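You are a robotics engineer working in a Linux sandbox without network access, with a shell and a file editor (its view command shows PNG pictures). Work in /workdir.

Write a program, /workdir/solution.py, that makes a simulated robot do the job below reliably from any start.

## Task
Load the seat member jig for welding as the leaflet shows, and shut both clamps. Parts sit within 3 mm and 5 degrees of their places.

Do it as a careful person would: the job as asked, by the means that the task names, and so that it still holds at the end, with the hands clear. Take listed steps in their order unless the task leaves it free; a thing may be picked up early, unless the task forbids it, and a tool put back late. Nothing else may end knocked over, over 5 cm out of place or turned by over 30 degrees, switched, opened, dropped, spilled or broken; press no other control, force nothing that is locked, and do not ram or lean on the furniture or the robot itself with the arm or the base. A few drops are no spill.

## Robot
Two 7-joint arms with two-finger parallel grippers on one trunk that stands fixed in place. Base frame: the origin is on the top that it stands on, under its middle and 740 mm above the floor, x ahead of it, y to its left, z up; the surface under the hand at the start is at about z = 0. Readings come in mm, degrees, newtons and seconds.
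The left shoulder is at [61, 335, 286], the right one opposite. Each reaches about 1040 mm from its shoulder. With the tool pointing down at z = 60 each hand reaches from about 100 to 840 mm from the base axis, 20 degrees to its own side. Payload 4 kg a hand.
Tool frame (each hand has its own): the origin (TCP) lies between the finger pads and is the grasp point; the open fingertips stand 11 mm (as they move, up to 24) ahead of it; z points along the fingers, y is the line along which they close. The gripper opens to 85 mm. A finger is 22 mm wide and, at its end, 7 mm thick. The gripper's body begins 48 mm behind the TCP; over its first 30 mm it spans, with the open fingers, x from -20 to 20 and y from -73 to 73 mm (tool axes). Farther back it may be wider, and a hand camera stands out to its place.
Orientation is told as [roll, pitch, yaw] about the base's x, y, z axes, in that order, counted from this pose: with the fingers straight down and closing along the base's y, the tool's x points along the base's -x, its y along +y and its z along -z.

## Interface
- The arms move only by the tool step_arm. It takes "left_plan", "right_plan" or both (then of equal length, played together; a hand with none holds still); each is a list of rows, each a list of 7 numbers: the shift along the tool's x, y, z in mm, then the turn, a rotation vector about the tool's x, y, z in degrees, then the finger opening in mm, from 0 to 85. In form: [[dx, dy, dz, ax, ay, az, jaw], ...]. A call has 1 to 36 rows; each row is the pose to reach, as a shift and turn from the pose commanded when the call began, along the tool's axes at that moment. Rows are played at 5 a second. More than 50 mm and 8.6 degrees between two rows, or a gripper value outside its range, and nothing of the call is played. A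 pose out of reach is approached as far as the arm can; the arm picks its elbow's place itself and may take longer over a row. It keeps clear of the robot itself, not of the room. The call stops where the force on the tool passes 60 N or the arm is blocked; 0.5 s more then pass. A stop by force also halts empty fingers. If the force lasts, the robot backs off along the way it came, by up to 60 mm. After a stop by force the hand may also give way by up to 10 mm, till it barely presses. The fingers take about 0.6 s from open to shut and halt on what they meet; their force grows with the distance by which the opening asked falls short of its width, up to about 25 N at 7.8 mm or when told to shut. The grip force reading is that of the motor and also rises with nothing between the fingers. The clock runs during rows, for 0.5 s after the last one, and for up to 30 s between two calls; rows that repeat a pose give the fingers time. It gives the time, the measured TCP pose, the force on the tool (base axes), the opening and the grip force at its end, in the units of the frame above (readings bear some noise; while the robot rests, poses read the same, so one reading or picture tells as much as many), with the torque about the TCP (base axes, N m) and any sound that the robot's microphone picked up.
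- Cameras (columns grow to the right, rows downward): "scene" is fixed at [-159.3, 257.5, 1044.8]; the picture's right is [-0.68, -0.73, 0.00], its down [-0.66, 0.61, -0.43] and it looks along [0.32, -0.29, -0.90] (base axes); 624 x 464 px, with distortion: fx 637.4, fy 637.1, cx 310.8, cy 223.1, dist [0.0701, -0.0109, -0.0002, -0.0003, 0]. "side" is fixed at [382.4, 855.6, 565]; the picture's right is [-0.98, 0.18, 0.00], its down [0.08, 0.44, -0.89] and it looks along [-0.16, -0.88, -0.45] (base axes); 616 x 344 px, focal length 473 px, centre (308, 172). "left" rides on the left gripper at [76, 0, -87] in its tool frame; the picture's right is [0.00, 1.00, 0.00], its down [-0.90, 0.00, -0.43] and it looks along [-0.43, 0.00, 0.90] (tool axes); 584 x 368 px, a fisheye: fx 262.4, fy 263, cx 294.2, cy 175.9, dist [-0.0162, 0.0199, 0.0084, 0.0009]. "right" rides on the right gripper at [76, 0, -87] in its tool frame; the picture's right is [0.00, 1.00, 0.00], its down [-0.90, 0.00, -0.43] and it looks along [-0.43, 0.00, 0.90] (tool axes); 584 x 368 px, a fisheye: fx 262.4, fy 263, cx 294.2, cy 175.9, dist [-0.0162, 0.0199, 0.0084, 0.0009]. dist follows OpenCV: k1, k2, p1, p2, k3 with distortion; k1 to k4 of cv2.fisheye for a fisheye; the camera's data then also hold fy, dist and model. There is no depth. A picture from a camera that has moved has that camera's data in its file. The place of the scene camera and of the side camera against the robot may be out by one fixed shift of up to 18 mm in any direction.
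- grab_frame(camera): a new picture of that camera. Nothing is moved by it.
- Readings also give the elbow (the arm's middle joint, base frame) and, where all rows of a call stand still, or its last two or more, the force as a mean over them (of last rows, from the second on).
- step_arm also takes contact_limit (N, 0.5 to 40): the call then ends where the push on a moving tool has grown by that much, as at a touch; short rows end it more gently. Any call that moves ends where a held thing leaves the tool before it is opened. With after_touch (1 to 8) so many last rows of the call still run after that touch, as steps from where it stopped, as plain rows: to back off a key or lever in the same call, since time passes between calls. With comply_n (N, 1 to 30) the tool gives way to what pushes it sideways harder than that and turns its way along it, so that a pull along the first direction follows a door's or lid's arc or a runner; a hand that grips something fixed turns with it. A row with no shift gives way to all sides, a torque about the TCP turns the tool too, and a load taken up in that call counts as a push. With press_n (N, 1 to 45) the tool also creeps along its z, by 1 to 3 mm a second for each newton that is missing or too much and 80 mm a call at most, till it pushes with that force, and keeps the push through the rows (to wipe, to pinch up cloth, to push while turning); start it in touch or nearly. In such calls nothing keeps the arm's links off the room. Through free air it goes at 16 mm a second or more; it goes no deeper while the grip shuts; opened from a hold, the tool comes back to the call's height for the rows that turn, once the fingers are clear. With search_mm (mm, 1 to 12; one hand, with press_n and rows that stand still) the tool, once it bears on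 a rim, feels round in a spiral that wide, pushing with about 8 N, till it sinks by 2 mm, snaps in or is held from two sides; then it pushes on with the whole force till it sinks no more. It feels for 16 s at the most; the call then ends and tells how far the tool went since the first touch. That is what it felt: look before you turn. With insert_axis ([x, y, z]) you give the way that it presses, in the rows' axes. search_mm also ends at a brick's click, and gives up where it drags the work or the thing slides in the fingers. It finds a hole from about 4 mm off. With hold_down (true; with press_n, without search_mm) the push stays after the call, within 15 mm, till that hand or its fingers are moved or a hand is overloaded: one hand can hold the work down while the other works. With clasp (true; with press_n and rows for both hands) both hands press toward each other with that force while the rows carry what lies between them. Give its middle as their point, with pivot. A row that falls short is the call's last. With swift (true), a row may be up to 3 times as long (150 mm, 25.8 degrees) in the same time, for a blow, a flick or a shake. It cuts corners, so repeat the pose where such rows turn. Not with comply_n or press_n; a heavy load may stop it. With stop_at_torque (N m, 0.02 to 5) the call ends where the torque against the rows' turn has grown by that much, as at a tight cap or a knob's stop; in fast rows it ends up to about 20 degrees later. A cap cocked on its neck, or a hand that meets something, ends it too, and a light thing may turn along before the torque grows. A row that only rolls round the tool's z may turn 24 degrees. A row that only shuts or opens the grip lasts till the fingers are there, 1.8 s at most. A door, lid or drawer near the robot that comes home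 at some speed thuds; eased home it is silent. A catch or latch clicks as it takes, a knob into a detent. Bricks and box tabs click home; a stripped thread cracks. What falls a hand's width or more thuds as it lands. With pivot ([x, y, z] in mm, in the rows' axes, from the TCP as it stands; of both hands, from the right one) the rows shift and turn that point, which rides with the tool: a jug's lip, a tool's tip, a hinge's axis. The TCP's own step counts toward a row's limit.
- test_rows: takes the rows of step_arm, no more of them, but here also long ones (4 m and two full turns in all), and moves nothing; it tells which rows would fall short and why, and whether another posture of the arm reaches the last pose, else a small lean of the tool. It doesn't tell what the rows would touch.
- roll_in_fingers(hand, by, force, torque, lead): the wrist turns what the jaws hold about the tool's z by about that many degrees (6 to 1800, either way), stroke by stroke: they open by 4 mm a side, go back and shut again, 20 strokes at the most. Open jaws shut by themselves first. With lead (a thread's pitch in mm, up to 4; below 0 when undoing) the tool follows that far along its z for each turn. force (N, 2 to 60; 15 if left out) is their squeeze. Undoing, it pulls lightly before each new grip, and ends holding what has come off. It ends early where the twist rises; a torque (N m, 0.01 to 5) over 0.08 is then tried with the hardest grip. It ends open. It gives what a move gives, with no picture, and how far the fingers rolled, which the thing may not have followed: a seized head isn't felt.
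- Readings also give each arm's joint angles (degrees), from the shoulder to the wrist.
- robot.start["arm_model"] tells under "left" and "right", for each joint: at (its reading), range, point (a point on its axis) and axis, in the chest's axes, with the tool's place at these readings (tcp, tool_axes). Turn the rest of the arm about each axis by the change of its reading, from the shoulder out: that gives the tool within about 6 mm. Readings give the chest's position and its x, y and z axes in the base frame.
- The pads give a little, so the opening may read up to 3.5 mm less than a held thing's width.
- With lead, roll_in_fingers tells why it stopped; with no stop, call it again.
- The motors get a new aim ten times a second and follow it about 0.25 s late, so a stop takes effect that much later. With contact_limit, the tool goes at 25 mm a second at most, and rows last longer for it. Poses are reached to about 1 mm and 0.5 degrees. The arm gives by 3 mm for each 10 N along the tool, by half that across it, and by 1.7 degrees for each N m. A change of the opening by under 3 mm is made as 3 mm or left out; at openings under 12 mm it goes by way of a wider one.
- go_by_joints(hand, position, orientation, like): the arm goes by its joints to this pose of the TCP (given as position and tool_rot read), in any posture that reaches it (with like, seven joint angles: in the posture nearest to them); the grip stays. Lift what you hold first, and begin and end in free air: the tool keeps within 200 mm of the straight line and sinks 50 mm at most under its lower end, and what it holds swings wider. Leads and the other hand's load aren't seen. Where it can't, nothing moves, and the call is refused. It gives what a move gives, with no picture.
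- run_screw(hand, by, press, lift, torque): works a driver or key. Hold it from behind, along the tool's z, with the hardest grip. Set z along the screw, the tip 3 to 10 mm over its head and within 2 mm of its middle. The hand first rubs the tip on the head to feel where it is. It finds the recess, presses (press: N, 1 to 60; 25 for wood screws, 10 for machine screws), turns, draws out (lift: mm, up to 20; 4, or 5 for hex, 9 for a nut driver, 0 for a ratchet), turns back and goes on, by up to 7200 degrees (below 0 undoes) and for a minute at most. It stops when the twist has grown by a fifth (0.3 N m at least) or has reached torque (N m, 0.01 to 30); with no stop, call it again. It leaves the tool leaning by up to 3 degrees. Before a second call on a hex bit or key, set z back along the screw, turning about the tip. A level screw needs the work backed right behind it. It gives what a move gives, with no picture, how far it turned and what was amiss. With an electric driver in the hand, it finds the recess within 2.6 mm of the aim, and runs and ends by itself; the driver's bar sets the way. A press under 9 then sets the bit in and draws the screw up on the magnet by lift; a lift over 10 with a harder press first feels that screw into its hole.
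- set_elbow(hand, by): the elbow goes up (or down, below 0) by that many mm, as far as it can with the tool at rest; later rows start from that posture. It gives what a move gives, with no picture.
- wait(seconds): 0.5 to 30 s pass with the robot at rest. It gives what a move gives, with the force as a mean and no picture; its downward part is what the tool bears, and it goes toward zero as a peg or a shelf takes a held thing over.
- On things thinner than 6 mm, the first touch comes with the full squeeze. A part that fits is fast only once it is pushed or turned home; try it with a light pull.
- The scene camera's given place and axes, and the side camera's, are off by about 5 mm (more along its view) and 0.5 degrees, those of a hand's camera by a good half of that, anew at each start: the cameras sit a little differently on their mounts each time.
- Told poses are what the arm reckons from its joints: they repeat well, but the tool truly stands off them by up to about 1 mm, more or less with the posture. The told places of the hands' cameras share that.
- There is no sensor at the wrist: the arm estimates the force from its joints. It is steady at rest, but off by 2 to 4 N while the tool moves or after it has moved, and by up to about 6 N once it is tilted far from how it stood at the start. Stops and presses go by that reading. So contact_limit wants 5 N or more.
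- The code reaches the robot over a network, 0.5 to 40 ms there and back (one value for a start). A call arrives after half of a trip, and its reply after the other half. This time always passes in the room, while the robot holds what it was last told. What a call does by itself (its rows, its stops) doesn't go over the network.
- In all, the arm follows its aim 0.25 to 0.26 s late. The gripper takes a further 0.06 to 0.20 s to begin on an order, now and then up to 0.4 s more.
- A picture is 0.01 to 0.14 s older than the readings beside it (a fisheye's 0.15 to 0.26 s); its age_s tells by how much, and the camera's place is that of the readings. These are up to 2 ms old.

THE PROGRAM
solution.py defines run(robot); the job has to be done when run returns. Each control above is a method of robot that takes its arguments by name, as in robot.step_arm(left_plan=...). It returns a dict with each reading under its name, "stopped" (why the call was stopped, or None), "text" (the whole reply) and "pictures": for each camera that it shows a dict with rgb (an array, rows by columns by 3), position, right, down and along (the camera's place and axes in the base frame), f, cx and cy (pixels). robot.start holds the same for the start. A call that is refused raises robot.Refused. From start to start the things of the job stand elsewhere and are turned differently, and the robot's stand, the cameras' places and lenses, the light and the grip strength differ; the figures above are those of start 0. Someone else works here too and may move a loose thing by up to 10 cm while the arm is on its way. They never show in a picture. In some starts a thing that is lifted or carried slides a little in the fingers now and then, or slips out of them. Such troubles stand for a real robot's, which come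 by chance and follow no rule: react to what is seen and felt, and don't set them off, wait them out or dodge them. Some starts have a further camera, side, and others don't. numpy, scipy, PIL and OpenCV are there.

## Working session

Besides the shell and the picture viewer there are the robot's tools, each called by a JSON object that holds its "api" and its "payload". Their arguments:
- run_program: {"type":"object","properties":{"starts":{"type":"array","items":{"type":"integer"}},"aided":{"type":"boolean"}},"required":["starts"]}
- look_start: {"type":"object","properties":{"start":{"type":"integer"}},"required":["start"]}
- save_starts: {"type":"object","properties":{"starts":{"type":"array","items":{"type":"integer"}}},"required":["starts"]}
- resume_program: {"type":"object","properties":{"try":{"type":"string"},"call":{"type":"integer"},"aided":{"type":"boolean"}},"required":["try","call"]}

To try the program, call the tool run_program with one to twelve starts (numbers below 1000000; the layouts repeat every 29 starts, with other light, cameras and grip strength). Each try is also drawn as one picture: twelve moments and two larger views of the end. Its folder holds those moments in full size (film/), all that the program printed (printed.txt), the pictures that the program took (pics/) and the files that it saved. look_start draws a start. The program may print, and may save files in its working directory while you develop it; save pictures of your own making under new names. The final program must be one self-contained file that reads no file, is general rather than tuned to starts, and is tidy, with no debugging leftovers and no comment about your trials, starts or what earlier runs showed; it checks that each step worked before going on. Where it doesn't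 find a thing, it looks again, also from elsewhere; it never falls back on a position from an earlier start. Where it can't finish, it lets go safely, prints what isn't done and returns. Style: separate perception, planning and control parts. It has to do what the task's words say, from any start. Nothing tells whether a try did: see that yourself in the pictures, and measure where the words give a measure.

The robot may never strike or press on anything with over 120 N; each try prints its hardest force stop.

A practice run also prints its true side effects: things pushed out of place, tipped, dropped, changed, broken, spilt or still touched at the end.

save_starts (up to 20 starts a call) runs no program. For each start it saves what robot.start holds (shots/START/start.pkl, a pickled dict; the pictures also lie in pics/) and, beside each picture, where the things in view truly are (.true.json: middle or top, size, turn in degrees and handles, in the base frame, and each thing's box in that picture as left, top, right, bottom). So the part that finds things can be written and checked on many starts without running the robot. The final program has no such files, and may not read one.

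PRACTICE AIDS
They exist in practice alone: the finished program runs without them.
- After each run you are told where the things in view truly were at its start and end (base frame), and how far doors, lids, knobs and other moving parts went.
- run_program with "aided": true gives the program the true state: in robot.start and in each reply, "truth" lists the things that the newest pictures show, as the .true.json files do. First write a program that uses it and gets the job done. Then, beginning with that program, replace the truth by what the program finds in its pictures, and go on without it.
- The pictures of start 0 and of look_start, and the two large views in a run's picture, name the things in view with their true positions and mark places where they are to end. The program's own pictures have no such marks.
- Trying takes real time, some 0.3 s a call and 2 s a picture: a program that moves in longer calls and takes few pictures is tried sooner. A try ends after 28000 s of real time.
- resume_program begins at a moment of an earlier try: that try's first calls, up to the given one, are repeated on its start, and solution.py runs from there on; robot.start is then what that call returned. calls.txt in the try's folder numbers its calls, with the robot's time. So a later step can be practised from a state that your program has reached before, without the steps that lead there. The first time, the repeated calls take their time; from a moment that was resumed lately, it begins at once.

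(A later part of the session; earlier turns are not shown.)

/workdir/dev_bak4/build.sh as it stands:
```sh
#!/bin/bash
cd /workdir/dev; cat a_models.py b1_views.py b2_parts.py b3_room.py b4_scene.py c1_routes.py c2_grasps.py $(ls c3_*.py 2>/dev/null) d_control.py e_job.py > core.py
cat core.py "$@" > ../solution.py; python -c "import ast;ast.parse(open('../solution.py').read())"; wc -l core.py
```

```bash
cd /workdir && wc -l dev/*.py | tail -80 && cat dev/build.sh && ls runs
```

```text
   389 dev/a_models.py
   240 dev/b1_views.py
   221 dev/b2_parts.py
   127 dev/b2b_fallen.py
    41 dev/b3_room.py
   114 dev/b4_scene.py
   253 dev/c1_routes.py
   217 dev/c2_grasps.py
    45 dev/c3_clamps.py
    19 dev/cases.py
  2322 dev/core.py
    13 dev/crop.py
   184 dev/d_control.py
    14 dev/e1.py
    42 dev/e2.py
    18 dev/e3.py
   491 dev/e_job.py
    53 dev/e_survey.py
    89 dev/fitcore.py
    43 dev/lg.py
    30 dev/lib0.py
    20 dev/m1.py
    40 dev/m2.py
     4 dev/sub.py
    15 dev/t1.py
    10 dev/t10.py
    21 dev/t11.py
    26 dev/t12.py
    15 dev/t13.py
    11 dev/t14.py
    14 dev/t15.py
    28 dev/t16.py
    26 dev/t2.py
    19 dev/t20.py
    10 dev/t21.py
    15 dev/t22.py
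    17 dev/t23.py
     7 dev/t24.py
    14 dev/t25.py
    17 dev/t26.py
    18 dev/t27.py
    20 dev/t28.py
    10 dev/t29.py
    20 dev/t3.py
     5 dev/t30.py
    18 dev/t31.py
     9 dev/t32.py
    49 dev/t33.py
     8 dev/t34.py
     9 dev/t35.py
     5 dev/t36.py
    19 dev/t37.py
     9 dev/t38.py
    13 dev/t39.py
    11 dev/t4.py
    18 dev/t40.py
    16 dev/t41.py
    20 dev/t42.py
     7 dev/t43.py
     9 dev/t44.py
    21 dev/t45.py
    31 dev/t46.py
    27 dev/t47.py
    10 dev/t48.py
    14 dev/t5.py
    27 dev/t6.py
    24 dev/t7.py
    30 dev/t8.py
    10 dev/t9.py
    40 dev/util.py
   122 dev/z_debug.py
    38 dev/z_dropdata.py
    22 dev/z_inject.py
    16 dev/z_probe.py
  6019 total
#!/bin/bash
cd /workdir/dev; cat a_models.py b1_views.py b2_parts.py b2b_fallen.py b3_room.py b4_scene.py c1_routes.py c2_grasps.py $(ls c3_*.py 2>/dev/null) d_control.py e_job.py > core.py
cat core.py "$@" > ../solution.py; python -c "import ast;ast.parse(open('../solution.py').read())"; wc -l core.py
004_start0
005_start1
006_start1
007_start0
007_start1
008_start12
008_start13
008_start2
008_start21
008_start25
008_start28
008_start3
008_start4
009_start1
010_start1
011_start13
011_start2
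012_start3
012_start5
012_start6
012_start7
012_start8
012_start9
013_start1
013_start10
013_start11
013_start12
013_start14
013_start15
013_start16
013_start17
013_start18
013_start2
013_start4
013_start7
014_start0
014_start19
014_start2
014_start20
014_start21
014_start22
014_start23
014_start24
014_start25
014_start26
014_start27
014_start28
015_start30
015_start33
015_start34
015_start37
015_start38
015_start39
015_start41
015_start44
015_start45
015_start47
015_start48
015_start52
016_start30
017_start0
017_start10
017_start20
017_start21
017_start28
017_start33
018_start0
019_start0
020_start0
020_start101
020_start102
020_start103
020_start104
020_start105
020_start106
020_start107
020_start108
020_start109
021_start101
021_start102
021_start103
021_start107
021_start108
021_start109
021_start110
021_start111
```

```bash
cd /workdir && cat dev/e_job.py
```

```text
# =============================================================================
# The job
# =============================================================================

# Places in the jig's frame that are looked at, to see the table all round it.
SURVEY = ((-270, 20), (-270, -180), (0, -200), (220, -180), (220, 10))
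SAFE_HEIGHT = 340.0
TOUCH = 12.0
LET_FALL = 10.0
LEVER_SHUT = 4.0


class Job:
    def __init__(self, robot):
        self.body = Body(robot)
        self.scene = Scene()
        self.arm = self.body.arms[HANDS[0]]
        self.parked, self.calibrated = set(), set()
        self.failed_picks = []
        self.trouble_spot = None

    # ----- getting about

    def go(self, tool):
        """Take a clear route to a pose; tells whether the hand got there."""
        arm = self.arm
        opening = arm.opening if arm.load is None else arm.load.width
        ways = routes(arm.reach, self.scene.space(), arm.stance, arm.reach.stance(tool), opening, arm.load)
        for route in itertools.islice(ways, 3):
            if arm.would_reach(route):
                return arm.travel(route)
        return False

    def rise(self, height):
        """Go straight up by so much, if the way is clear."""
        arm = self.arm
        risen = shifted(arm.aim, height * UP)
        if height > 0 and self.scene.space().hand_clearance(between(arm.aim, risen, 20)[1:], arm.opening) > 0:
            arm.line_to(risen, 20)

    def untangle(self):
        """Bring an arm that has wound itself up back to its usual posture, high above everything."""
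        arm = self.arm
        if arm.is_tangled:
            azimuth = np.clip(heading(arm.aim[:3, 3] - arm.reach.shoulder), -50, 50)
            if not self.go(arm.reach.lookout(azimuth)):
                self.rise(SAFE_HEIGHT + 40 - arm.aim[2, 3])
            if arm.aim[2, 3] > SAFE_HEIGHT:
                arm.untangle(azimuth)

    def use(self, hand):
        """Get the other arm out of the way, and work with this one from now on."""
        for other in set(HANDS) - self.parked - {hand}:
            self.arm = self.body.arms[other]
            self.untangle()
            if not any(map(self.go, self.arm.reach.parkings())):
                raise Setback(f"the {other} arm can't get out of the way")
            self.parked.add(other)
        self.parked.discard(hand)
        self.arm = self.body.arms[hand]
        self.untangle()
        return self.arm

    def nearest_hand(self, point):
        return min(HANDS, key=lambda hand: np.linalg.norm((self.body.arms[hand].reach.shoulder - point)[:2]))

    # ----- looking

    def look(self):
        self.arm.settle()
        return self.body.view(self.arm.hand)

    def look_at(self, point, distance, facing=None, avoid=()):
        """Bring the hand's camera to where it sees a point; None if it can't get there."""
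        tools = viewpoints(self.arm.reach, self.scene.space(), point, distance, self.arm.stance, facing, avoid)
        for tool in itertools.islice(tools, 12):
            if self.go(tool):
                self.arm.raise_elbow()
                return self.look()
        return None

    def look_round(self, point, distance, count, views=(), facing=None):
        """These views, and so many more of a point from other sides."""
        views = list(views)
        wanted = len(views) + count
        for hand in sorted(HANDS, key=lambda hand: hand != self.arm.hand):
            while len(views) < wanted:
                self.use(hand)
                self.calibrate()
                view = self.look_at(point, distance, facing, [view.eye for view in views])
                if view is None:
                    break
                views.append(view)
        return views

    def calibrate(self):
        """Show the jig to the hand's camera from three sides, to learn how the camera sits."""
        arm = self.arm
        if arm.hand in self.calibrated:
            return []
        self.calibrated.add(arm.hand)
        tools = calibration_ring(arm.reach, self.scene.jig, arm.stance)
        views = [self.look() for tool in tools if self.go(tool)]
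        self.scene.refine_jig(views, (8, 5, 4, 3, 2, 2))
        return views

    def find_jig(self):
        """Spot the jig, from other places too, and measure it from above; returns the hands' views if it did."""
        views = [self.body.view(camera) for camera in ("scene", *HANDS)]
        for arm in self.body.arms.values():
            if arm.aim[2, 3] < SAFE_HEIGHT:
                arm.line_to(shifted(arm.aim, (SAFE_HEIGHT - arm.aim[2, 3]) * UP))
        for hand, azimuth in itertools.product(HANDS, (0, -35, 35, 0)):
            rough = spot_jig(views)
            if rough is not None:
                self.use(self.nearest_hand(rough[:3, 3]))
                view = self.look_at(rough[:3, 3], 410, heading(rough[:3, 1]), [view.eye for view in views[3:]])
                if view is not None:
                    views.append(view)
                    if self.scene.find_jig(view):
                        return [view for view in views if view.camera in HANDS]
            if self.go(self.use(hand).reach.lookout(azimuth)):
                views += [self.look(), self.body.view("scene")]
        return []

    def survey(self, views=()):
        """These views and more of the table all round the jig; they also show where the room is free."""
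        views = list(views)
        points = [transform(self.scene.jig, (*place, 0)) for place in SURVEY]
        for hand in HANDS:
            mine = [point for point in points if self.nearest_hand(point) == hand]
            if mine:
                self.use(hand)
                found = list(filter(None, (self.look_at(point, 410, heading(self.scene.jig[:3, 1])) for point in mine)))
                if hand not in self.calibrated:
                    self.scene.refine_jig(found, (8, 6, 4, 3, 2, 2))
                for view in found:
                    self.scene.room.carve(view)
                views += found + self.calibrate()
        for view in views:
            self.scene.room.carve(view)
        return views

    def sightings(self, kind):
        """Look round the last trouble, at the whole table and along the jig; gives each time the views and finds."""
        scene, spots = self.scene, [transform(self.scene.jig, (x, -20, 0)) for x in (-50, 50, -150, 150)]
        if self.trouble_spot is not None:
            spot = self.trouble_spot * (1, 1, 0)
            views = self.look_round(spot, 300, 2)
            yield views, scene.on_table(views, kind, spot, 220)
            views = self.look_round(spot + 25 * UP, 210, 3, views)
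            yield views, find_fallen(views, kind, spot, 70, scene.known())
        views = self.survey()
        yield views, scene.on_table(views, kind, scene.table_middle, TABLE_SPREAD)
        for spot in spots:
            views = self.look_round(spot + 25 * UP, 220, 4)
            yield views, find_fallen(views, kind, spot, 70, scene.known())

    def search(self, kind):
        """Find the lacking parts of a kind; a find counts once closer looks bear it out."""
        scene = self.scene
        for views, finds in self.sightings(kind):
            for seat in scene.open_seats(kind):
                scene.note_seat(seat, views)
            for find in finds:
                if scene.lacking(kind) > 0:
                    earlier = best_views(views, find.middle, scene.known(), 2)
                    closer = self.look_round(find.middle, 180 + kind.shape.radius / 2, 3, earlier)[len(earlier):]
                    scene.confirm_find(find, earlier, closer)
            if scene.lacking(kind) <= 0:
                return

    # ----- moving parts

    def approach(self, part, goals, entry, skews):
        """Bring a hand over a part, ready to take it to one of the goals; returns its transfer, or None."""
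        space, plans = self.scene.space(part), []
        for arm in self.body.arms.values():
            options = transfers(arm.reach, space, part, goals, entry, arm.wound, skews)
            first = next(options, None)
            if first:
                extra = 2 * (arm.hand in self.parked) + 4 * (arm.hand not in self.calibrated)
                plans.append((first[0] + extra, arm.hand, itertools.chain([first], options)))
        for _, hand, options in sorted(plans):
            arm = self.use(hand)
            self.calibrate()
            tried, barred = [], list(self.failed_picks)
            fresh = (transfer for _, transfer in options if not any(map(transfer.resembles, tried))
                     and not any(is_alike(transfer.pick, pick) for pick in barred))
            for transfer in itertools.islice(fresh, 12):
                tried.append(transfer)
                hover, above = arm.reach.stance(transfer.hover), arm.reach.stance(transfer.above)
                pick, lifted = (np.r_[tool[:3, 3], hover[3:]] for tool in (transfer.pick, transfer.lifted))
                coming = next(routes(arm.reach, self.scene.space(), arm.stance, hover, transfer.gap), None)
                if coming is None or not arm.would_reach(np.vstack([coming, pick])):
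                    barred.append(transfer.pick)
                    continue
                carrying = next(routes(arm.reach, space, lifted, above, transfer.load.width, transfer.load), None)
                place = np.r_[transfer.place[:3, 3], above[3:]]
                if carrying is not None and arm.would_reach(np.vstack([coming, pick, carrying, place])):
                    arm.opening = transfer.gap
                    self.failed_picks.append(transfer.pick)
                    if arm.travel(coming):
                        return transfer
        return None

    def claim(self, part):
        """From above a part that is about to be moved, check that it is still there; returns by how much it is off."""
        frame = confirm_part(self.look(), part, self.scene.known(part))
        self.scene.loose.remove(part)
        self.trouble_spot = part.middle
        if frame is None:
            raise Setback(f"the {part.kind.name} is no longer where it was")
        return frame @ inverse(part.frame)

    def take(self, part, transfer):
        """From above a part, grip it and lift it."""
        arm, load, change, known = self.arm, transfer.load, self.claim(part), self.scene.known()
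        arm.line_to(change @ transfer.hover, 10)
        gripped = not arm.line_to(change @ transfer.pick, 5, contact_limit=10)
        if gripped:
            arm.set_jaws(0)
            is_square = arm.spans(load.width, load.width)
            frame = fit_gripped(self.look(), part.kind, change @ transfer.pick @ load.held, known,
                                is_square and not transfer.skew)
            gripped = frame is not None and arm.spans(load.width, load.width + 20 * (transfer.skew != 0))
        if not gripped:
            arm.set_jaws(transfer.gap)
            arm.line_to(change @ transfer.hover, 10)
            raise Setback(f"the fingers didn't get hold of the {part.kind.name}")
        arm.load = replace(load, held=inverse(arm.tool) @ frame, width=load.width if is_square else arm.width)
        if arm.line_to(shifted(arm.aim, 5 * UP), 4) or arm.line_to(change @ transfer.lifted, 12):
            raise Setback(f"lifting the {part.kind.name} was stopped")
        self.failed_picks.pop()

    def check_load(self):
        """See how the part sits in the fingers now; returns its pose."""
        arm, load = self.arm, self.arm.load
        held = fit_held(self.look(), load.kind, load.held, self.scene.known())
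        if not arm.is_holding:
            raise Setback(f"the {load.kind.name} has left the fingers")
        arm.load = replace(load, held=held)
        return arm.tool @ held

    def lower(self, goal, entry):
        """Lower the held part on to its goal, easing it past a rim that it meets; tells whether it is there."""
        arm = self.arm
        over_goal = lambda height: shifted(goal, height * UP) @ inverse(arm.load.held)
        height = lambda: (arm.tool @ arm.load.held - goal)[2, 3]
        if not arm.line_to(over_goal(entry + 5), 5, contact_limit=TOUCH):
            arm.line_to(over_goal(-1.5), 3, contact_limit=TOUCH)
        if not entry:
            return height() < LET_FALL + 3
        if height() > 3 and not is_placed(self.check_load(), goal):
            arm.rub(goal)
            arm.line_to(shifted(arm.aim, -(height() + 1.5) * UP), 3, contact_limit=TOUCH)
        return is_placed(self.check_load(), goal)

    def deliver(self, goal, entry):
        """Carry the held part to a goal, which it enters from entry mm above, and let go."""
        arm, kind = self.arm, self.arm.load.kind
        height = entry + arm.load.margin + 2
        if not self.go(shifted(goal, height * UP) @ inverse(arm.load.held)):
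            raise Setback(f"there is no way for the {kind.name}")
        for _ in range(3):
            self.check_load()
            if placing_clearance(self.scene.space(), arm.load, goal if entry else shifted(goal, LET_FALL * UP), entry) < -3:
                raise Setback(f"the {kind.name} has shifted too far in the fingers")
            if self.lower(goal, entry):
                arm.set_jaws(release_opening(arm.load))
                arm.load, self.trouble_spot = None, goal[:3, 3]
                arm.line_to(withdrawn(arm.aim, entry), 10)
                return
            arm.line_to(shifted(arm.aim, (height - (arm.tool @ arm.load.held - goal)[2, 3]) * UP), 8)
        raise Setback(f"the {kind.name} doesn't go down to its place")

    def set_down(self):
        """Put the held part on a free patch of the table; just above it, where the fingers would touch first."""
        arm, space = self.arm, self.scene.space()
        frame, load = self.check_load(), arm.load
        spots = free_spots(space, [arm.reach], self.scene.jig, load.kind, frame[:3, 3])[:4]
        for lie, gap, spot in itertools.product(load.kind.lies, (3.0, LET_FALL), spots):
            goals = [shifted(goal, gap * UP) for goal in parking_goals(load.kind, lie, spot)]
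            options = sorted(placings(arm.reach, space, load, goals, 0),
                             key=lambda option: option[0] + abs(option[1] - arm.wound) / 100)
            for _, _, goal in options[:2]:
                if self.go(shifted(goal, (load.margin + 2) * UP) @ inverse(load.held)):
                    return self.deliver(shifted(goal, -gap * UP), 0)
        height = 2 * load.kind.shape.radius + 60
        for spot, yaw in itertools.product(spots, (0, 90, -90, 180)):
            if self.go(tool_pose(spot + height * UP, (0, 0, arm.stance[5] + yaw))):
                return self.put_down_here()
        raise Setback(f"there is no room to put the {load.kind.name} down")

    def put_down_here(self):
        """Lower the held part till something touches, and let go."""
        arm = self.arm
        arm.line_to(shifted(arm.aim, -arm.aim[2, 3] * UP), 5, contact_limit=8)
        arm.set_jaws(release_opening(arm.load) + 10)
        arm.load, self.trouble_spot = None, arm.aim[:3, 3]
        arm.line_to(shifted(arm.aim, 80 * UP), 10)

    def move(self, part, goals, entry, skews=SQUARE):
        """Take a part to one of the goals; tells whether a hand could."""
        transfer = self.approach(part, goals, entry, skews)
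        if transfer is not None:
            self.take(part, transfer)
            self.deliver(transfer.goal, entry)
        return transfer is not None

    def rearrange(self, part):
        """Move a part to where it lies better for its way to the jig; tells whether that could be done."""
        reaches = [arm.reach for arm in self.body.arms.values()]
        spots = free_spots(self.scene.space(part), reaches, self.scene.jig, part.kind, part.middle)[:3]
        return any(self.move(part, parking_goals(part.kind, lie, spot), 0, ASKEW)
                   for lie in better_lies(part.kind, part.frame) for spot in spots)

    def shove(self, part):
        """Push a part that the fingers can't get round to where it has more room; tells whether a hand could."""
        for hand in sorted(HANDS, key=lambda hand: hand != self.nearest_hand(part.middle)):
            options = shoves(self.body.arms[hand].reach, self.scene.space(part), part)
            fresh = (ends for ends in options if not any(is_alike(ends[0], pick) for pick in self.failed_picks))
            for first, last in itertools.islice(fresh, 6):
                arm = self.use(hand)
                self.calibrate()
                arm.set_jaws(0)
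                self.failed_picks.append(first)
                if self.go(shifted(first, HOVER * UP)):
                    change = self.claim(part)
                    arm.line_to(change @ shifted(first, HOVER * UP), 10)
                    if not arm.line_to(change @ first, 5, contact_limit=10):
                        arm.line_to(change @ last, 3, contact_limit=12)
                        arm.line_to(shifted(arm.aim, 3 * unit((first - last)[:3, 3])), 3)
                    arm.line_to(shifted(arm.aim, HOVER * UP), 10)
                    return True
        return False

    def look_again(self, part):
        """Learn more of the room round a part that no hand can get at, and have it found anew."""
        for view in self.look_round(part.middle, 300, 3):
            self.scene.room.carve(view)
        self.scene.loose.remove(part)
        self.trouble_spot = part.middle

    def recover(self):
        """After a setback: put down what is still held, and get the hand clear."""
        arm = self.arm
        if arm.is_holding:
            self.set_down()
        elif arm.load is not None:
            self.trouble_spot = transform(arm.tool @ arm.load.held, arm.load.kind.shape.middle)
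            arm.load = None
            self.rise(40)

    # ----- the leaflet's steps

    def take_stock(self):
        """Find the jig and the parts round it; tells whether the jig was found."""
        views = self.find_jig()
        if views:
            self.scene.find_laid_out(self.survey(views))
        return bool(views)

    def load(self, seat):
        """Bring a part to its seat, or else nearer to it; tells whether it is seen to sit there."""
        scene = self.scene
        self.recover()
        for kind in (*KINDS, seat.kind):
            if scene.lacking(kind) > 0:
                self.search(kind)
        if seat in scene.seated:
            return True
        parts = scene.next_parts(seat.kind)
        if not parts:
            raise Impasse(f"{seat.name} is nowhere to be seen")
        if any(self.move(part, seat.kind.twins(scene.jig @ seat.place), seat.entry) for part in parts):
            return scene.note_seat(seat, [self.look()])
        if not any(map(self.rearrange, parts + scene.neighbours(parts))) and not any(map(self.shove, parts)):
            self.look_again(parts[0])
        return False

    def square_up(self, seat):
        """Turn a part on its pin till it stands square, by shutting the fingers on it and turning them."""
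        transfer = self.approach(self.scene.seated[seat], [self.scene.jig @ seat.place], seat.entry, SQUARE)
        if transfer is not None:
            arm = self.arm
            if not arm.line_to(transfer.pick, 5, contact_limit=10):
                arm.set_jaws(0)
                arm.line_to(transfer.place, 3)
                arm.set_jaws(release_opening(transfer.load))
            arm.line_to(withdrawn(arm.aim, seat.entry), 10)
            self.scene.note_seat(seat, [self.look()])

    def inspect(self):
        """Look at the loaded parts once more and square up a nut that has turned; tells whether they were seen."""
        scene = self.scene
        nuts = transform(scene.jig, ((PIN_X[1] + PIN_X[2]) / 2, 0, CHANNEL_FLOOR))
        views = self.look_round(nuts, 170, 2, facing=heading(scene.jig[:3, 1]))
        for seat in SEATS:
            scene.note_seat(seat, views)
            for _ in range(2):
                if seat.kind is NUT and separation(scene.seated[seat].frame, scene.jig @ seat.place)[1] > 3:
                    self.square_up(seat)
        return bool(views)

    def swing(self, clamp):
        """Grip a clamp's handle and swing it till it clicks shut."""
        start, plans = self.scene.clamps[clamp], []
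        for arm in self.body.arms.values():
            options = strokes(arm.reach, self.scene.space(clamp), self.scene.mount(clamp), start)
            first = next(options, None)
            if first:
                plans.append((first[0] + 2 * (arm.hand in self.parked), arm.hand, itertools.chain([first], options)))
        for _, hand, options in sorted(plans):
            arm = self.use(hand)
            self.calibrate()
            arm.opening = HANDLE_GAP
            for _, stroke in itertools.islice(options, 6):
                if self.go(stroke.backed_off(start)) and arm.would_reach(stroke.path(arm.reach, start, 0)):
                    return self.pull(clamp, stroke)
        raise Setback(f"no hand reaches the {clamp} clamp")

    def pull(self, clamp, stroke):
        arm, angle = self.arm, stroke.start
        if not arm.line_to(stroke.tool(angle), 5, contact_limit=10):
            arm.set_jaws(0)
            for goal in (goal for goal in (35, 25, 18, 12, 6, 0, -5) if goal < stroke.start):
                stopped = arm.follow(stroke.path(arm.reach, angle, goal), 5, contact_limit=40)
                angle = goal
                if stopped not in (None, FELL_SHORT) or self.body.heard("click"):
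                    break
            arm.set_jaws(HANDLE_GAP)
        self.scene.clamps[clamp] = max(angle, LEVER_SHUT)
        arm.line_to(shifted(arm.aim, -HOVER * arm.aim[:3, 2]), 10)

    def check_clamp(self, clamp):
        """Look at a clamp's lever; tells whether it is shut."""
        mount = self.scene.mount(clamp)
        views = self.look_round(mount[:3, 3] + 20 * UP, 220, 1, facing=heading(mount[:3, 1]))
        if views:
            self.scene.clamps[clamp] = lever_angle(views, mount, self.scene.known(clamp))
        return bool(views) and self.scene.clamps[clamp] < LEVER_SHUT

    def shut(self, clamp):
        """Swing a clamp's handle; tells whether the clamp is seen to be shut."""
        self.swing(clamp)
        return self.check_clamp(clamp)

    def do(self):
        insist("finding the jig", 2, self.take_stock)
        for seat in SEATS:
            insist(f"loading {seat.name}", 12, self.load, seat)
        insist("checking the parts", 3, self.inspect)
        for clamp in CLAMP_SIDES:
            insist(f"shutting the {clamp} clamp", 4, self.shut, clamp)

    def let_go(self):
        """Leave nothing in the hand: a part that finds no better place is lowered where it is."""
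        for step in (self.recover, self.put_down_here):
            try:
                if self.arm.is_holding:
                    step()
            except Setback as setback:
                print(setback)

    def undone(self):
        return ([f"loading {seat.name}" for seat in SEATS if seat not in self.scene.seated]
                + [f"shutting the {clamp} clamp" for clamp, angle in self.scene.clamps.items() if angle >= LEVER_SHUT])


def insist(what, tries, step, *arguments):
    """Repeat a step, after a setback too, till it tells that it has worked."""
    for _ in range(tries):
        try:
            if step(*arguments):
                return
        except Setback as setback:
            print(setback)
    raise Impasse(f"{what} didn't work out")


def run(robot):
    job = Job(robot)
    try:
        job.do()
    except Exception as trouble:
        print(trouble)
        job.let_go()
    print("Not done: " + ", ".join(job.undone()) if job.undone() else "The jig is loaded and both clamps are shut.")
```

```bash
cd /workdir && cat dev/b4_scene.py
```

```text
TABLE_SPREAD = 500.0


class Scene:
    """What is known of the work place: the jig, its clamps, the parts and the room."""

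    def __init__(self):
        self.room = Room()
        self.jig = None
        self.clamps = dict.fromkeys(CLAMP_SIDES, CLAMP_OPEN)
        self.loose, self.seated = [], {}
        self.jig_views = []

    def mount(self, clamp):
        return self.jig @ clamp_mount(CLAMP_SIDES[clamp])

    def lever(self, clamp):
        return self.mount(clamp) @ pose(rpy=(0, self.clamps[clamp], 0))

    def on_jig(self, without=None):
        """The levers and the seated parts, as pairs of shape and pose."""
        return ([(LEVER, self.lever(clamp)) for clamp in self.clamps if clamp != without]
                + [(part.kind.shape, part.frame) for seat, part in self.seated.items() if without not in (seat, part)])

    def known(self, without=None):
        """All things that are known by their shapes, apart from one sighting, seat or clamp."""
        things = [(TRUNK, np.eye(4))]
        if self.jig is not None:
            things += [(JIG, self.jig)] + self.on_jig(without)
        return things + [(part.kind.shape, part.frame) for part in self.loose if part is not without]

    def space(self, without=None):
        return Space(self.room, self.known(without))

    def find_jig(self, view):
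        """Measure the jig in a hand's view from above; tells whether it was found."""
        self.jig = spot_jig([view])
        if self.jig is None:
            return False
        self.jig_views = []
        self.refine_jig([view], (8, 6, 4, 3, 2, 2))
        if edge_support([view], JIG, self.jig, self.on_jig()) < 0.55:
            self.jig = None
            view.mounts.clear()
            return False
        for shape, frame in [(JIG, self.jig), (Shape(TRUNK_FOOT), np.eye(4))] + self.on_jig():
            self.room.hand_over(shape, frame, 15)
        return True

    def refine_jig(self, views, reaches=(5, 4, 3, 2, 2)):
        """Fit the jig, and the cameras' mounts with it, to these views and to the earlier ones."""
        self.jig_views += views
        cameras = tuple({view.camera: None for view in self.jig_views})
        self.jig = fit_shape(self.jig_views, JIG, self.jig, reaches, hiders=self.on_jig(), calibrate=cameras)

    def add_loose(self, parts):
        for part in parts:
            self.loose.append(part)
            self.room.hand_over(part.kind.shape, part.frame, 15)

    def next_parts(self, kind):
        """The loose parts of a kind; only those that have fallen on the jig if there are any, as they are in the way."""
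        parts = [part for part in self.loose if part.kind is kind]
        return [part for part in parts if part.middle[2] > REST_TOP] or parts

    def neighbours(self, parts):
        """The other loose parts that lie close enough to these to be in a hand's way."""
        gap = lambda first, second: first.kind.shape.distance(transform(inverse(first.frame), second.middle[None]), 200.0)
        return [other for other in self.loose if other not in parts and any(gap(other, part) < 80 for part in parts)]

    def open_seats(self, kind):
        return [seat for seat in SEATS if seat.kind is kind and seat not in self.seated]

    def lacking(self, kind):
        """How many parts of a kind are neither seated nor seen lying about."""
        return len(self.open_seats(kind)) - sum(part.kind is kind for part in self.loose)

    def note_seat(self, seat, views):
        """Tells whether one of these views shows a part in this seat, and keeps its pose in mind."""
        goal, known = self.jig @ seat.place, self.known(seat)
        near = [view for view in views if np.linalg.norm(view.eye - goal[:3, 3]) < 350]
        fits = [fit_seated([view], seat.kind, goal, known) for view in near]
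        support, frame = max(fits, key=lambda fit: fit[0], default=(0.0, goal))
        is_seated = support > 0.57 and separation(goal, frame)[0] < 3 and (seat.kind is NUT or is_placed(frame, goal))
        if is_seated:
            self.seated[seat] = Sighting(seat.kind, frame, support)
        return is_seated

    @property
    def table_middle(self):
        return transform(self.jig, (-40, -80, 0))

    def find_laid_out(self, views):
        """Find the parts that lie upright round the jig."""
        for kind in KINDS:
            self.add_loose(find_parts(views, kind, [UPRIGHT], self.table_middle, TABLE_SPREAD, self.known(),
                                      self.lacking(kind)))

    def on_table(self, views, kind, centre, spread):
        """Forget the parts that are gone, and tell where others of this kind seem to lie on the table."""
        self.loose = [part for part in self.loose if not is_gone(views, part)]
        return find_parts(views, kind, kind.lies, centre, spread, self.known(), self.lacking(kind) + 1)

    def confirm_find(self, find, earlier, closer):
        """Keep a part in mind if views that had no share in finding it bear it out."""
        if closer:
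            kind, known = find.kind, self.known()
            fits = find_fallen(earlier + closer, kind, find.middle, 12, known)
            fits.append(fit_fallen(earlier + closer, kind, find.frame, known))
            best = max(fits, key=lambda fit: fit.score)
            if best.score > 0.45 and edge_support(closer, kind.shape, best.frame, known) > SURE:
                self.add_loose([best])
```

```bash
cd /workdir && cat dev/a_models.py
```

```text
"""Load the seat member jig as its leaflet shows, and shut both clamps.

The leaflet's steps: the channel over the four pins, a weld nut on each white
pin, the angle bracket on the pin by the red clamp with its upright toward the
middle, the bridge bracket on the pin by the yellow clamp, both clamps shut.

The file has five parts: shapes, perception, planning, control and the job.
Lengths are in mm and angles in degrees; a pose is a 4 x 4 matrix.
"""
import heapq
import itertools
from dataclasses import dataclass, replace
from functools import lru_cache

import cv2
import numpy as np
from scipy import ndimage
from scipy.sparse import csgraph
from scipy.spatial.transform import Rotation

HANDS = ("left", "right")


# =============================================================================
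# Shapes: poses, and models of the jig, the parts and the gripper
# =============================================================================

UP = np.array([0.0, 0.0, 1.0])
FINGERS_DOWN = np.diag([-1.0, 1.0, -1.0, 1.0])


def pose(position=(0, 0, 0), rpy=(0, 0, 0)):
    result = np.eye(4)
    result[:3, :3] = Rotation.from_euler("xyz", rpy, degrees=True).as_matrix()
    result[:3, 3] = position
    return result


def tool_pose(position, rpy):
    """The pose of a tool whose orientation is given as the robot tells it."""
    return pose(position, rpy) @ FINGERS_DOWN


def tool_rpy(tool):
    return Rotation.from_matrix((tool @ FINGERS_DOWN)[:3, :3]).as_euler("xyz", degrees=True)


def twist(values):
    """A pose from a shift and a rotation vector."""
    result = np.eye(4)
    result[:3, :3] = Rotation.from_rotvec(values[3:], degrees=True).as_matrix()
    result[:3, 3] = values[:3]
    return result


def twist_of(frame):
    return np.r_[frame[:3, 3], Rotation.from_matrix(frame[:3, :3]).as_rotvec(degrees=True)]


def inverse(frame):
    result = np.eye(4)
    result[:3, :3] = frame[:3, :3].T
    result[:3, 3] = -frame[:3, :3].T @ frame[:3, 3]
    return result


def shifted(frame, shift):
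    result = frame.copy()
    result[:3, 3] += shift
    return result


def transform(frame, points):
    return np.asarray(points, float) @ frame[:3, :3].T + frame[:3, 3]


def separation(first, second):
    """The distance and the angle between two poses."""
    step = twist_of(inverse(first) @ second)
    return np.linalg.norm(step[:3]), np.linalg.norm(step[3:])


def unit(vectors):
    return vectors / (np.linalg.norm(vectors, axis=-1, keepdims=True) + 1e-9)


def wrap(angle):
    return (angle + 180) % 360 - 180


def heading(vector):
    return np.degrees(np.arctan2(vector[1], vector[0]))


def direction(angle):
    return np.array([np.cos(np.radians(angle)), np.sin(np.radians(angle)), 0.0])


class Solid:
    """A convex body between two parallel polygons with equally many corners."""

    def __init__(self, corners):
        self.corners = corners = np.asarray(corners, float)
        n = len(corners) // 2
        faces = [(i, (i + 1) % n, i + n) for i in range(n)]
        faces += [(k, k + n // 3, k + 2 * n // 3) for k in (0, n)]
        a, b, c = corners[np.array(faces).T]
        normals = unit(np.cross(b - a, c - a))
        self.normals = normals * np.sign(np.sum((a - corners.mean(0)) * normals, 1))[:, None]
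        self.offsets = np.sum(self.normals * a, 1)
        self.edges = [edge for i in range(n) for edge in (
            (i, (i + 1) % n, i, n), (i + n, (i + 1) % n + n, i, n + 1), (i, i + n, i, (i - 1) % n))]
        self.low, self.high = corners.min(0), corners.max(0)

    def moved(self, frame):
        return Solid(transform(frame, self.corners))

    def distance(self, points):
        """A lower bound of the distance to the body; below 0 inside it."""
        return (points @ self.normals.T - self.offsets).max(1)

    def ray_entry(self, eye, points):
        """How far toward each point a ray from the eye enters the body, as a fraction."""
        rate = (points - eye) @ self.normals.T
        crossing = (self.offsets - self.normals @ eye) / np.where(rate == 0, 1e-9, rate)
        entry = np.where(rate < 0, crossing, -np.inf).max(1)
        leave = np.where(rate < 0, np.inf, crossing).min(1)
        return np.where((entry < leave) & (leave > 0), entry, np.inf)

    def edge_points(self, spacing):
        return np.vstack([np.linspace(a, b, int(np.linalg.norm(b - a) / spacing) + 2)
                          for a, b in (self.corners[list(edge[:2])] for edge in self.edges)])


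def prism(polygon, axis, start, end):
    polygon = np.asarray(polygon, float)
    return Solid(np.vstack([np.insert(polygon, axis, level, 1) for level in (start, end)]))


def rectangle(x0, x1, y0, y1):
    return np.array([(x0, y0), (x1, y0), (x1, y1), (x0, y1)], float)


def box(x0, x1, y0, y1, z0, z1):
    return prism(rectangle(x0, x1, y0, y1), 2, z0, z1)


def circle(x, radius, corners=16):
    angles = (np.arange(corners) + 0.5) * 2 * np.pi / corners
    return np.c_[x + radius * np.cos(angles), radius * np.sin(angles)]


def at_height(polygon, z):
    return np.insert(polygon, 2, z, 1)


class Shape:
    """Solids, and the rims of holes or labels on their faces, sampled along their edges.

    To an eye within creases_within of it, the edges between two visible faces count as outline too.
    """

    def __init__(self, solids, rims=(), spacing=3.0, creases_within=0.0):
        self.solids, self.creases_within = solids, creases_within
        edges = [(*solid.corners[[a, b]], *solid.normals[[f, g]], False)
                 for solid in solids for a, b, f, g in solid.edges]
        for rim, normal in rims:
            edges += [(a, b, normal, normal, True) for a, b in zip(rim, np.roll(rim, -1, 0))]
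        samples = []
        for a, b, first, second, is_rim in edges:
            count = max(1, int(np.linalg.norm(b - a) / spacing))
            samples += [np.r_[a + (b - a) * (k + 0.5) / count, unit(b - a), first, second, is_rim]
                        for k in range(count)]
        samples = np.array(samples)
        self.points, self.tangents, self.first_face, self.second_face = np.split(samples[:, :12], 4, 1)
        self.is_rim = samples[:, 12] > 0
        self.corners = np.vstack([solid.corners for solid in solids])
        self.starts = np.cumsum([len(solid.corners) for solid in solids])[:-1]
        self.low, self.high = self.corners.min(0), self.corners.max(0)
        self.middle, self.radius = (self.low + self.high) / 2, np.linalg.norm(self.high - self.low) / 2
        across = 0.3 * (self.first_face - self.second_face)
        self.is_crease = np.minimum(self.distance(self.points + across), self.distance(self.points - across)) > 0

    def ray_entry(self, eye, points):
        return np.min([solid.ray_entry(eye, points) for solid in self.solids], 0)

    def distance(self, points, within=25.0):
        """The distance from each point to the shape, where that is small."""
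        result = np.full(len(points), within)
        close = np.flatnonzero(np.all((points > self.low - within) & (points < self.high + within), 1))
        for solid in self.solids:
            near = close[np.all((points[close] > solid.low - within) & (points[close] < solid.high + within), 1)]
            if len(near):
                result[near] = np.minimum(result[near], solid.distance(points[near]))
        return result

    def outline(self, eye):
        """The samples that an eye sees as an outline or a rim."""
        sight = eye - self.points
        first, second = np.sum(sight * self.first_face, 1) > 0, np.sum(sight * self.second_face, 1) > 0
        if np.linalg.norm(eye - self.middle) < self.creases_within:
            chosen = np.flatnonzero((first | second) & (self.is_crease | self.is_rim))
            beside = self.points[chosen] + 0.1 * (self.first_face[chosen] + self.second_face[chosen])
            return chosen[self.ray_entry(eye, beside) > 1]
        chosen = np.flatnonzero(np.where(self.is_rim, first, first != second))
        outward = unit(np.cross(self.tangents[chosen], sight[chosen]))
        faces = self.first_face[chosen] + self.second_face[chosen]
        outward *= np.sign(np.sum(outward * faces, 1))[:, None]
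        beside = self.points[chosen] + np.where(self.is_rim[chosen, None], 0.1 * faces, 0.4 * outward)
        behind = np.where(self.is_rim[chosen], 0.0, 3.0) / np.linalg.norm(sight[chosen], axis=1)
        return chosen[self.ray_entry(eye, beside) > 1 + behind]


def holes(centres, radii, bottom, top):
    """Both rims of each hole through a level face."""
    return [(at_height(circle(x, radius), z), side * UP)
            for x, radius in zip(centres, radii) for z, side in ((bottom, -1), (top, 1))]


# The jig's frame lies under its middle: x runs from the red clamp to the yellow one.
PLATE_TOP, REST_TOP, SHEET = 16.0, 36.0, 2.7
PIN_X = (-94.0, -36.0, 2.0, 72.0)
PIN_TOP = (63.0, 58.0, 58.0, 81.0)
PIN_TAPER = 8.0
PIVOT_X, PIVOT_Z = 172.0, 66.0
CLAMP_OPEN = 95.0
CLAMP_SIDES = {"red": -1, "yellow": 1}
HANDLE_START, HANDLE_END, HANDLE_RADIUS = 36.0, 94.0, 9.2
LABEL = rectangle(-75.3, 75.3, -60.3, -41.7)


def clamp_mount(side):
    """The frame of a clamp's pivot in the jig's frame; its x points away from the middle."""
    return pose((side * PIVOT_X, 0, PIVOT_Z), (0, 0, 0 if side > 0 else 180))


def build_jig():
    solids = [box(-204.7, 204.7, -64.8, 64.8, 0, PLATE_TOP)]
    solids += [box(x - 10.7, x + 10.7, -23.8, 23.8, PLATE_TOP - 1, REST_TOP) for x in (-116, -17, 110)]
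    solids += [prism(circle(x, 9), 2, PLATE_TOP, 34) for x in (PIN_X[0], PIN_X[3])]
    for x, top in zip(PIN_X, PIN_TOP):
        solids.append(prism(circle(x, 5), 2, PLATE_TOP, top - PIN_TAPER))
        solids.append(Solid(np.vstack([at_height(circle(x, 5), top - PIN_TAPER), at_height(circle(x, 1.5), top)])))
    for side in CLAMP_SIDES.values():
        solids.append(box(side * 150.6, side * 195.7, -21.7, 21.7, PLATE_TOP, 38))
        solids.append(prism([(-20, -28), (20, -28), (8, 8.5), (-8, 8.5)], 1, -9, 9).moved(clamp_mount(side)))
    return Shape(solids, [(at_height(LABEL, PLATE_TOP), UP)], spacing=4.0)


JIG = build_jig()

# A clamp's lever, shut, about its pivot: handle, stem, arm, pad and the pad's screw.
LEVER = Shape([prism(circle(0, HANDLE_RADIUS, 8), 2, HANDLE_START, HANDLE_END),
               box(-7, 7, -4, 4, 0, HANDLE_START), box(-64, 6, -5.6, 5.6, -6, 6),
               prism(circle(-56, 6.5, 8), 2, -25, -15), prism(circle(-56, 3, 8), 2, -15, 16)])


@dataclass(frozen=True)
class Grip:
    """Two opposite faces by which a part can be held: their axis, and the box between them."""
    axis: int
    low: tuple
    high: tuple
    penalty: float = 0.0

    @property
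    def width(self):
        return self.high[self.axis] - self.low[self.axis]


@dataclass(frozen=True, eq=False)
class Kind:
    """A kind of part. It looks the same after a turn by period.

    lies lists how it can rest, and tumbles how it can be stood so that it tips over to upright.
    """
    name: str
    shape: Shape
    period: int
    grips: tuple
    lies: tuple
    tumbles: tuple = ()
    golden: bool = False

    def resting(self, lie, x, y, yaw, level=0.0):
        """Its pose when it rests in this way with its middle over (x, y)."""
        turned = pose(rpy=(0, 0, yaw)) @ pose(rpy=lie)
        middle = transform(turned, self.shape.middle)
        return shifted(turned, (x - middle[0], y - middle[1], level - transform(turned, self.shape.corners)[:, 2].min()))

    def height(self, lie):
        """How high its middle is when it rests in this way."""
        return transform(self.resting(lie, 0, 0, 0), self.shape.middle)[2]

    def twins(self, frame):
        return [frame @ pose(rpy=(0, 0, turn)) for turn in range(0, 360, self.period)]


UPRIGHT = (0, 0, 0)
CLOSE_BY = 210.0

CHANNEL = Kind(
    "channel",
    Shape([box(-130.3, 130.3, -29, 29, 0, SHEET)]
          + [box(-130.3, 130.3, side * (29 - SHEET), side * 29, 0, 15.7) for side in (-1, 1)],
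          holes(PIN_X, (5.4, 6.25, 6.25, 5.4), 0, SHEET), 3.0, CLOSE_BY),
    360, tuple(Grip(1, (x - 20, -29, 0), (x + 20, 29, 16), abs(x) / 8) for x in (0, -20, 20)),
    (UPRIGHT, (180, 0, 0), (90, 0, 0), (-90, 0, 0)))

NUT = Kind(
    "weld nut",
    Shape([box(-9.5, 9.5, -9.5, 9.5, 0, 9)], holes((0,), (5.4,), 0, 9), 1.5, np.inf),
    90, tuple(Grip(axis, (-9.5, -9.5, 0), (9.5, 9.5, 9)) for axis in range(3)),
    (UPRIGHT, (90, 0, 0)))

ANGLE_HOLE = 4.1
ANGLE = Kind(
    "angle bracket",
    Shape([box(-29, 29, -25.4, 25.4, 0, SHEET),
           prism([(-25.4, 0), (25.4, 0), (25.4, 23.2), (11.6, 41.6), (-11.6, 41.6), (-25.4, 23.2)], 0, 29 - SHEET, 29)],
          holes((ANGLE_HOLE,), (5.5,), 0, SHEET), 2.0, CLOSE_BY),
    360, (Grip(0, (29 - SHEET, -20, 17), (29, 20, 42)), Grip(1, (8, -25.5, 0), (40, 25.5, 23))),
    (UPRIGHT, (0, 90, 0), (90, 0, 0), (-90, 0, 0), (0, -144.5, 0)), ((0, -50, 0),))

BRIDGE = Kind(
    "bridge bracket",
    Shape([box(-23.9, 23.9, -25.5, 25.5, 22, 24.5)]
          + [box(side * 21.4, side * 23.9, -25.5, 25.5, 0, 24.5) for side in (-1, 1)]
          + [box(side * 21.4, side * 48.2, -25.5, 25.5, 0, 2.5) for side in (-1, 1)],
          holes((0,), (5.4,), 22, 24.5), 2.0, CLOSE_BY),
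    180, (Grip(0, (-24, -25, 3), (24, 25, 25)), Grip(1, (-24, -25.5, 0), (24, 25.5, 25))),
    (UPRIGHT, (180, 0, 0), (90, 0, 0)), ((0, 60, 0), (0, -60, 0)), golden=True)

KINDS = (CHANNEL, BRIDGE, ANGLE, NUT)
CHANNEL_FLOOR = REST_TOP + SHEET


@dataclass(frozen=True, eq=False)
class Seat:
    """A part's place in the jig's frame, and how far above it the part is clear of its pins."""
    name: str
    kind: Kind
    place: np.ndarray
    entry: float


SEATS = (
    Seat("the channel", CHANNEL, pose((0, 0, REST_TOP)), PIN_TOP[3] - REST_TOP),
    Seat("the first weld nut", NUT, pose((PIN_X[1], 0, CHANNEL_FLOOR)), PIN_TOP[1] - CHANNEL_FLOOR),
    Seat("the second weld nut", NUT, pose((PIN_X[2], 0, CHANNEL_FLOOR)), PIN_TOP[2] - CHANNEL_FLOOR),
    Seat("the angle bracket", ANGLE, pose((PIN_X[0] - ANGLE_HOLE, 0, CHANNEL_FLOOR)), PIN_TOP[0] - CHANNEL_FLOOR),
    Seat("the bridge bracket", BRIDGE, pose((PIN_X[3], 0, CHANNEL_FLOOR)), PIN_TOP[3] - CHANNEL_FLOOR - 22))


# The robot's trunk: its foot, and the mast that leans back from it with the head on top.
TRUNK_FOOT = [prism(circle(0, 48), 2, 0, 60), box(-45, 40, -36, 36, 60, 90), box(-125, 72, -27, 27, 85, 120)]
TRUNK = Shape(TRUNK_FOOT + [Solid(np.vstack([at_height(circle(0, 24, 8), 115), at_height(circle(-160, 24, 8), 740)])),
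                            box(-190, -40, -80, 80, 730, 880)], spacing=50.0)

JAW_OPEN = 85.0
HAND_EYE = (76.0, 0.0, -87.0)
PAD_HALF_WIDTH, PAD_LENGTH = 11.0, 37.5


def fingertip_reach(opening):
    """How far the fingertips stand ahead of the TCP; they swing forward as they shut."""
    return float(np.interp(opening, (0, 20, 32, 45, 60, 72, 85), (24.0, 24.2, 23.6, 22.1, 19.2, 15.7, 10.9)))


@lru_cache(maxsize=None)
def gripper_solids(opening):
    """The gripper in the tool's frame, as pairs of a solid and the clearance that it should keep."""
    tip, inner = fingertip_reach(opening), opening / 2
    elbow_y, elbow_z = np.interp(opening, (0, 45, 85), (62, 67, 70)), np.interp(opening, (0, 45, 85), (-60, -73, -86))
    solids = [(box(-20, 20, -42, 42, -102, -48), 4.0), (box(-54, -30, -20, 20, -122, -81), 6.0),
              (box(62, 102, -18, 18, -118, -80), 6.0), (box(30, 84, -48, 48, -175, -145), 8.0),
              (prism(circle(0, 45, 8), 2, -310, -100), 8.0)]
    for side in (-1, 1):
        link = np.array([(inner + 2, tip - 39), (inner + 14, tip - 38), (inner + 31, tip - 44),
                         (elbow_y, elbow_z), (38, -95), (min(inner + 2, 15), -75)])
        solids += [(box(-11, 11, side * inner, side * (inner + 7.5), tip - PAD_LENGTH, tip), 1.0),
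                   (box(-8, 8, side * (inner + 7), side * (inner + 12.5), tip - 39, tip - 9), 0.5),
                   (prism(link * (side, 1), 0, -18, 18), 3.0)]
    return solids


@lru_cache(maxsize=None)
def gripper_shape(opening):
    return Shape([solid for solid, _ in gripper_solids(opening)], spacing=50.0)
```

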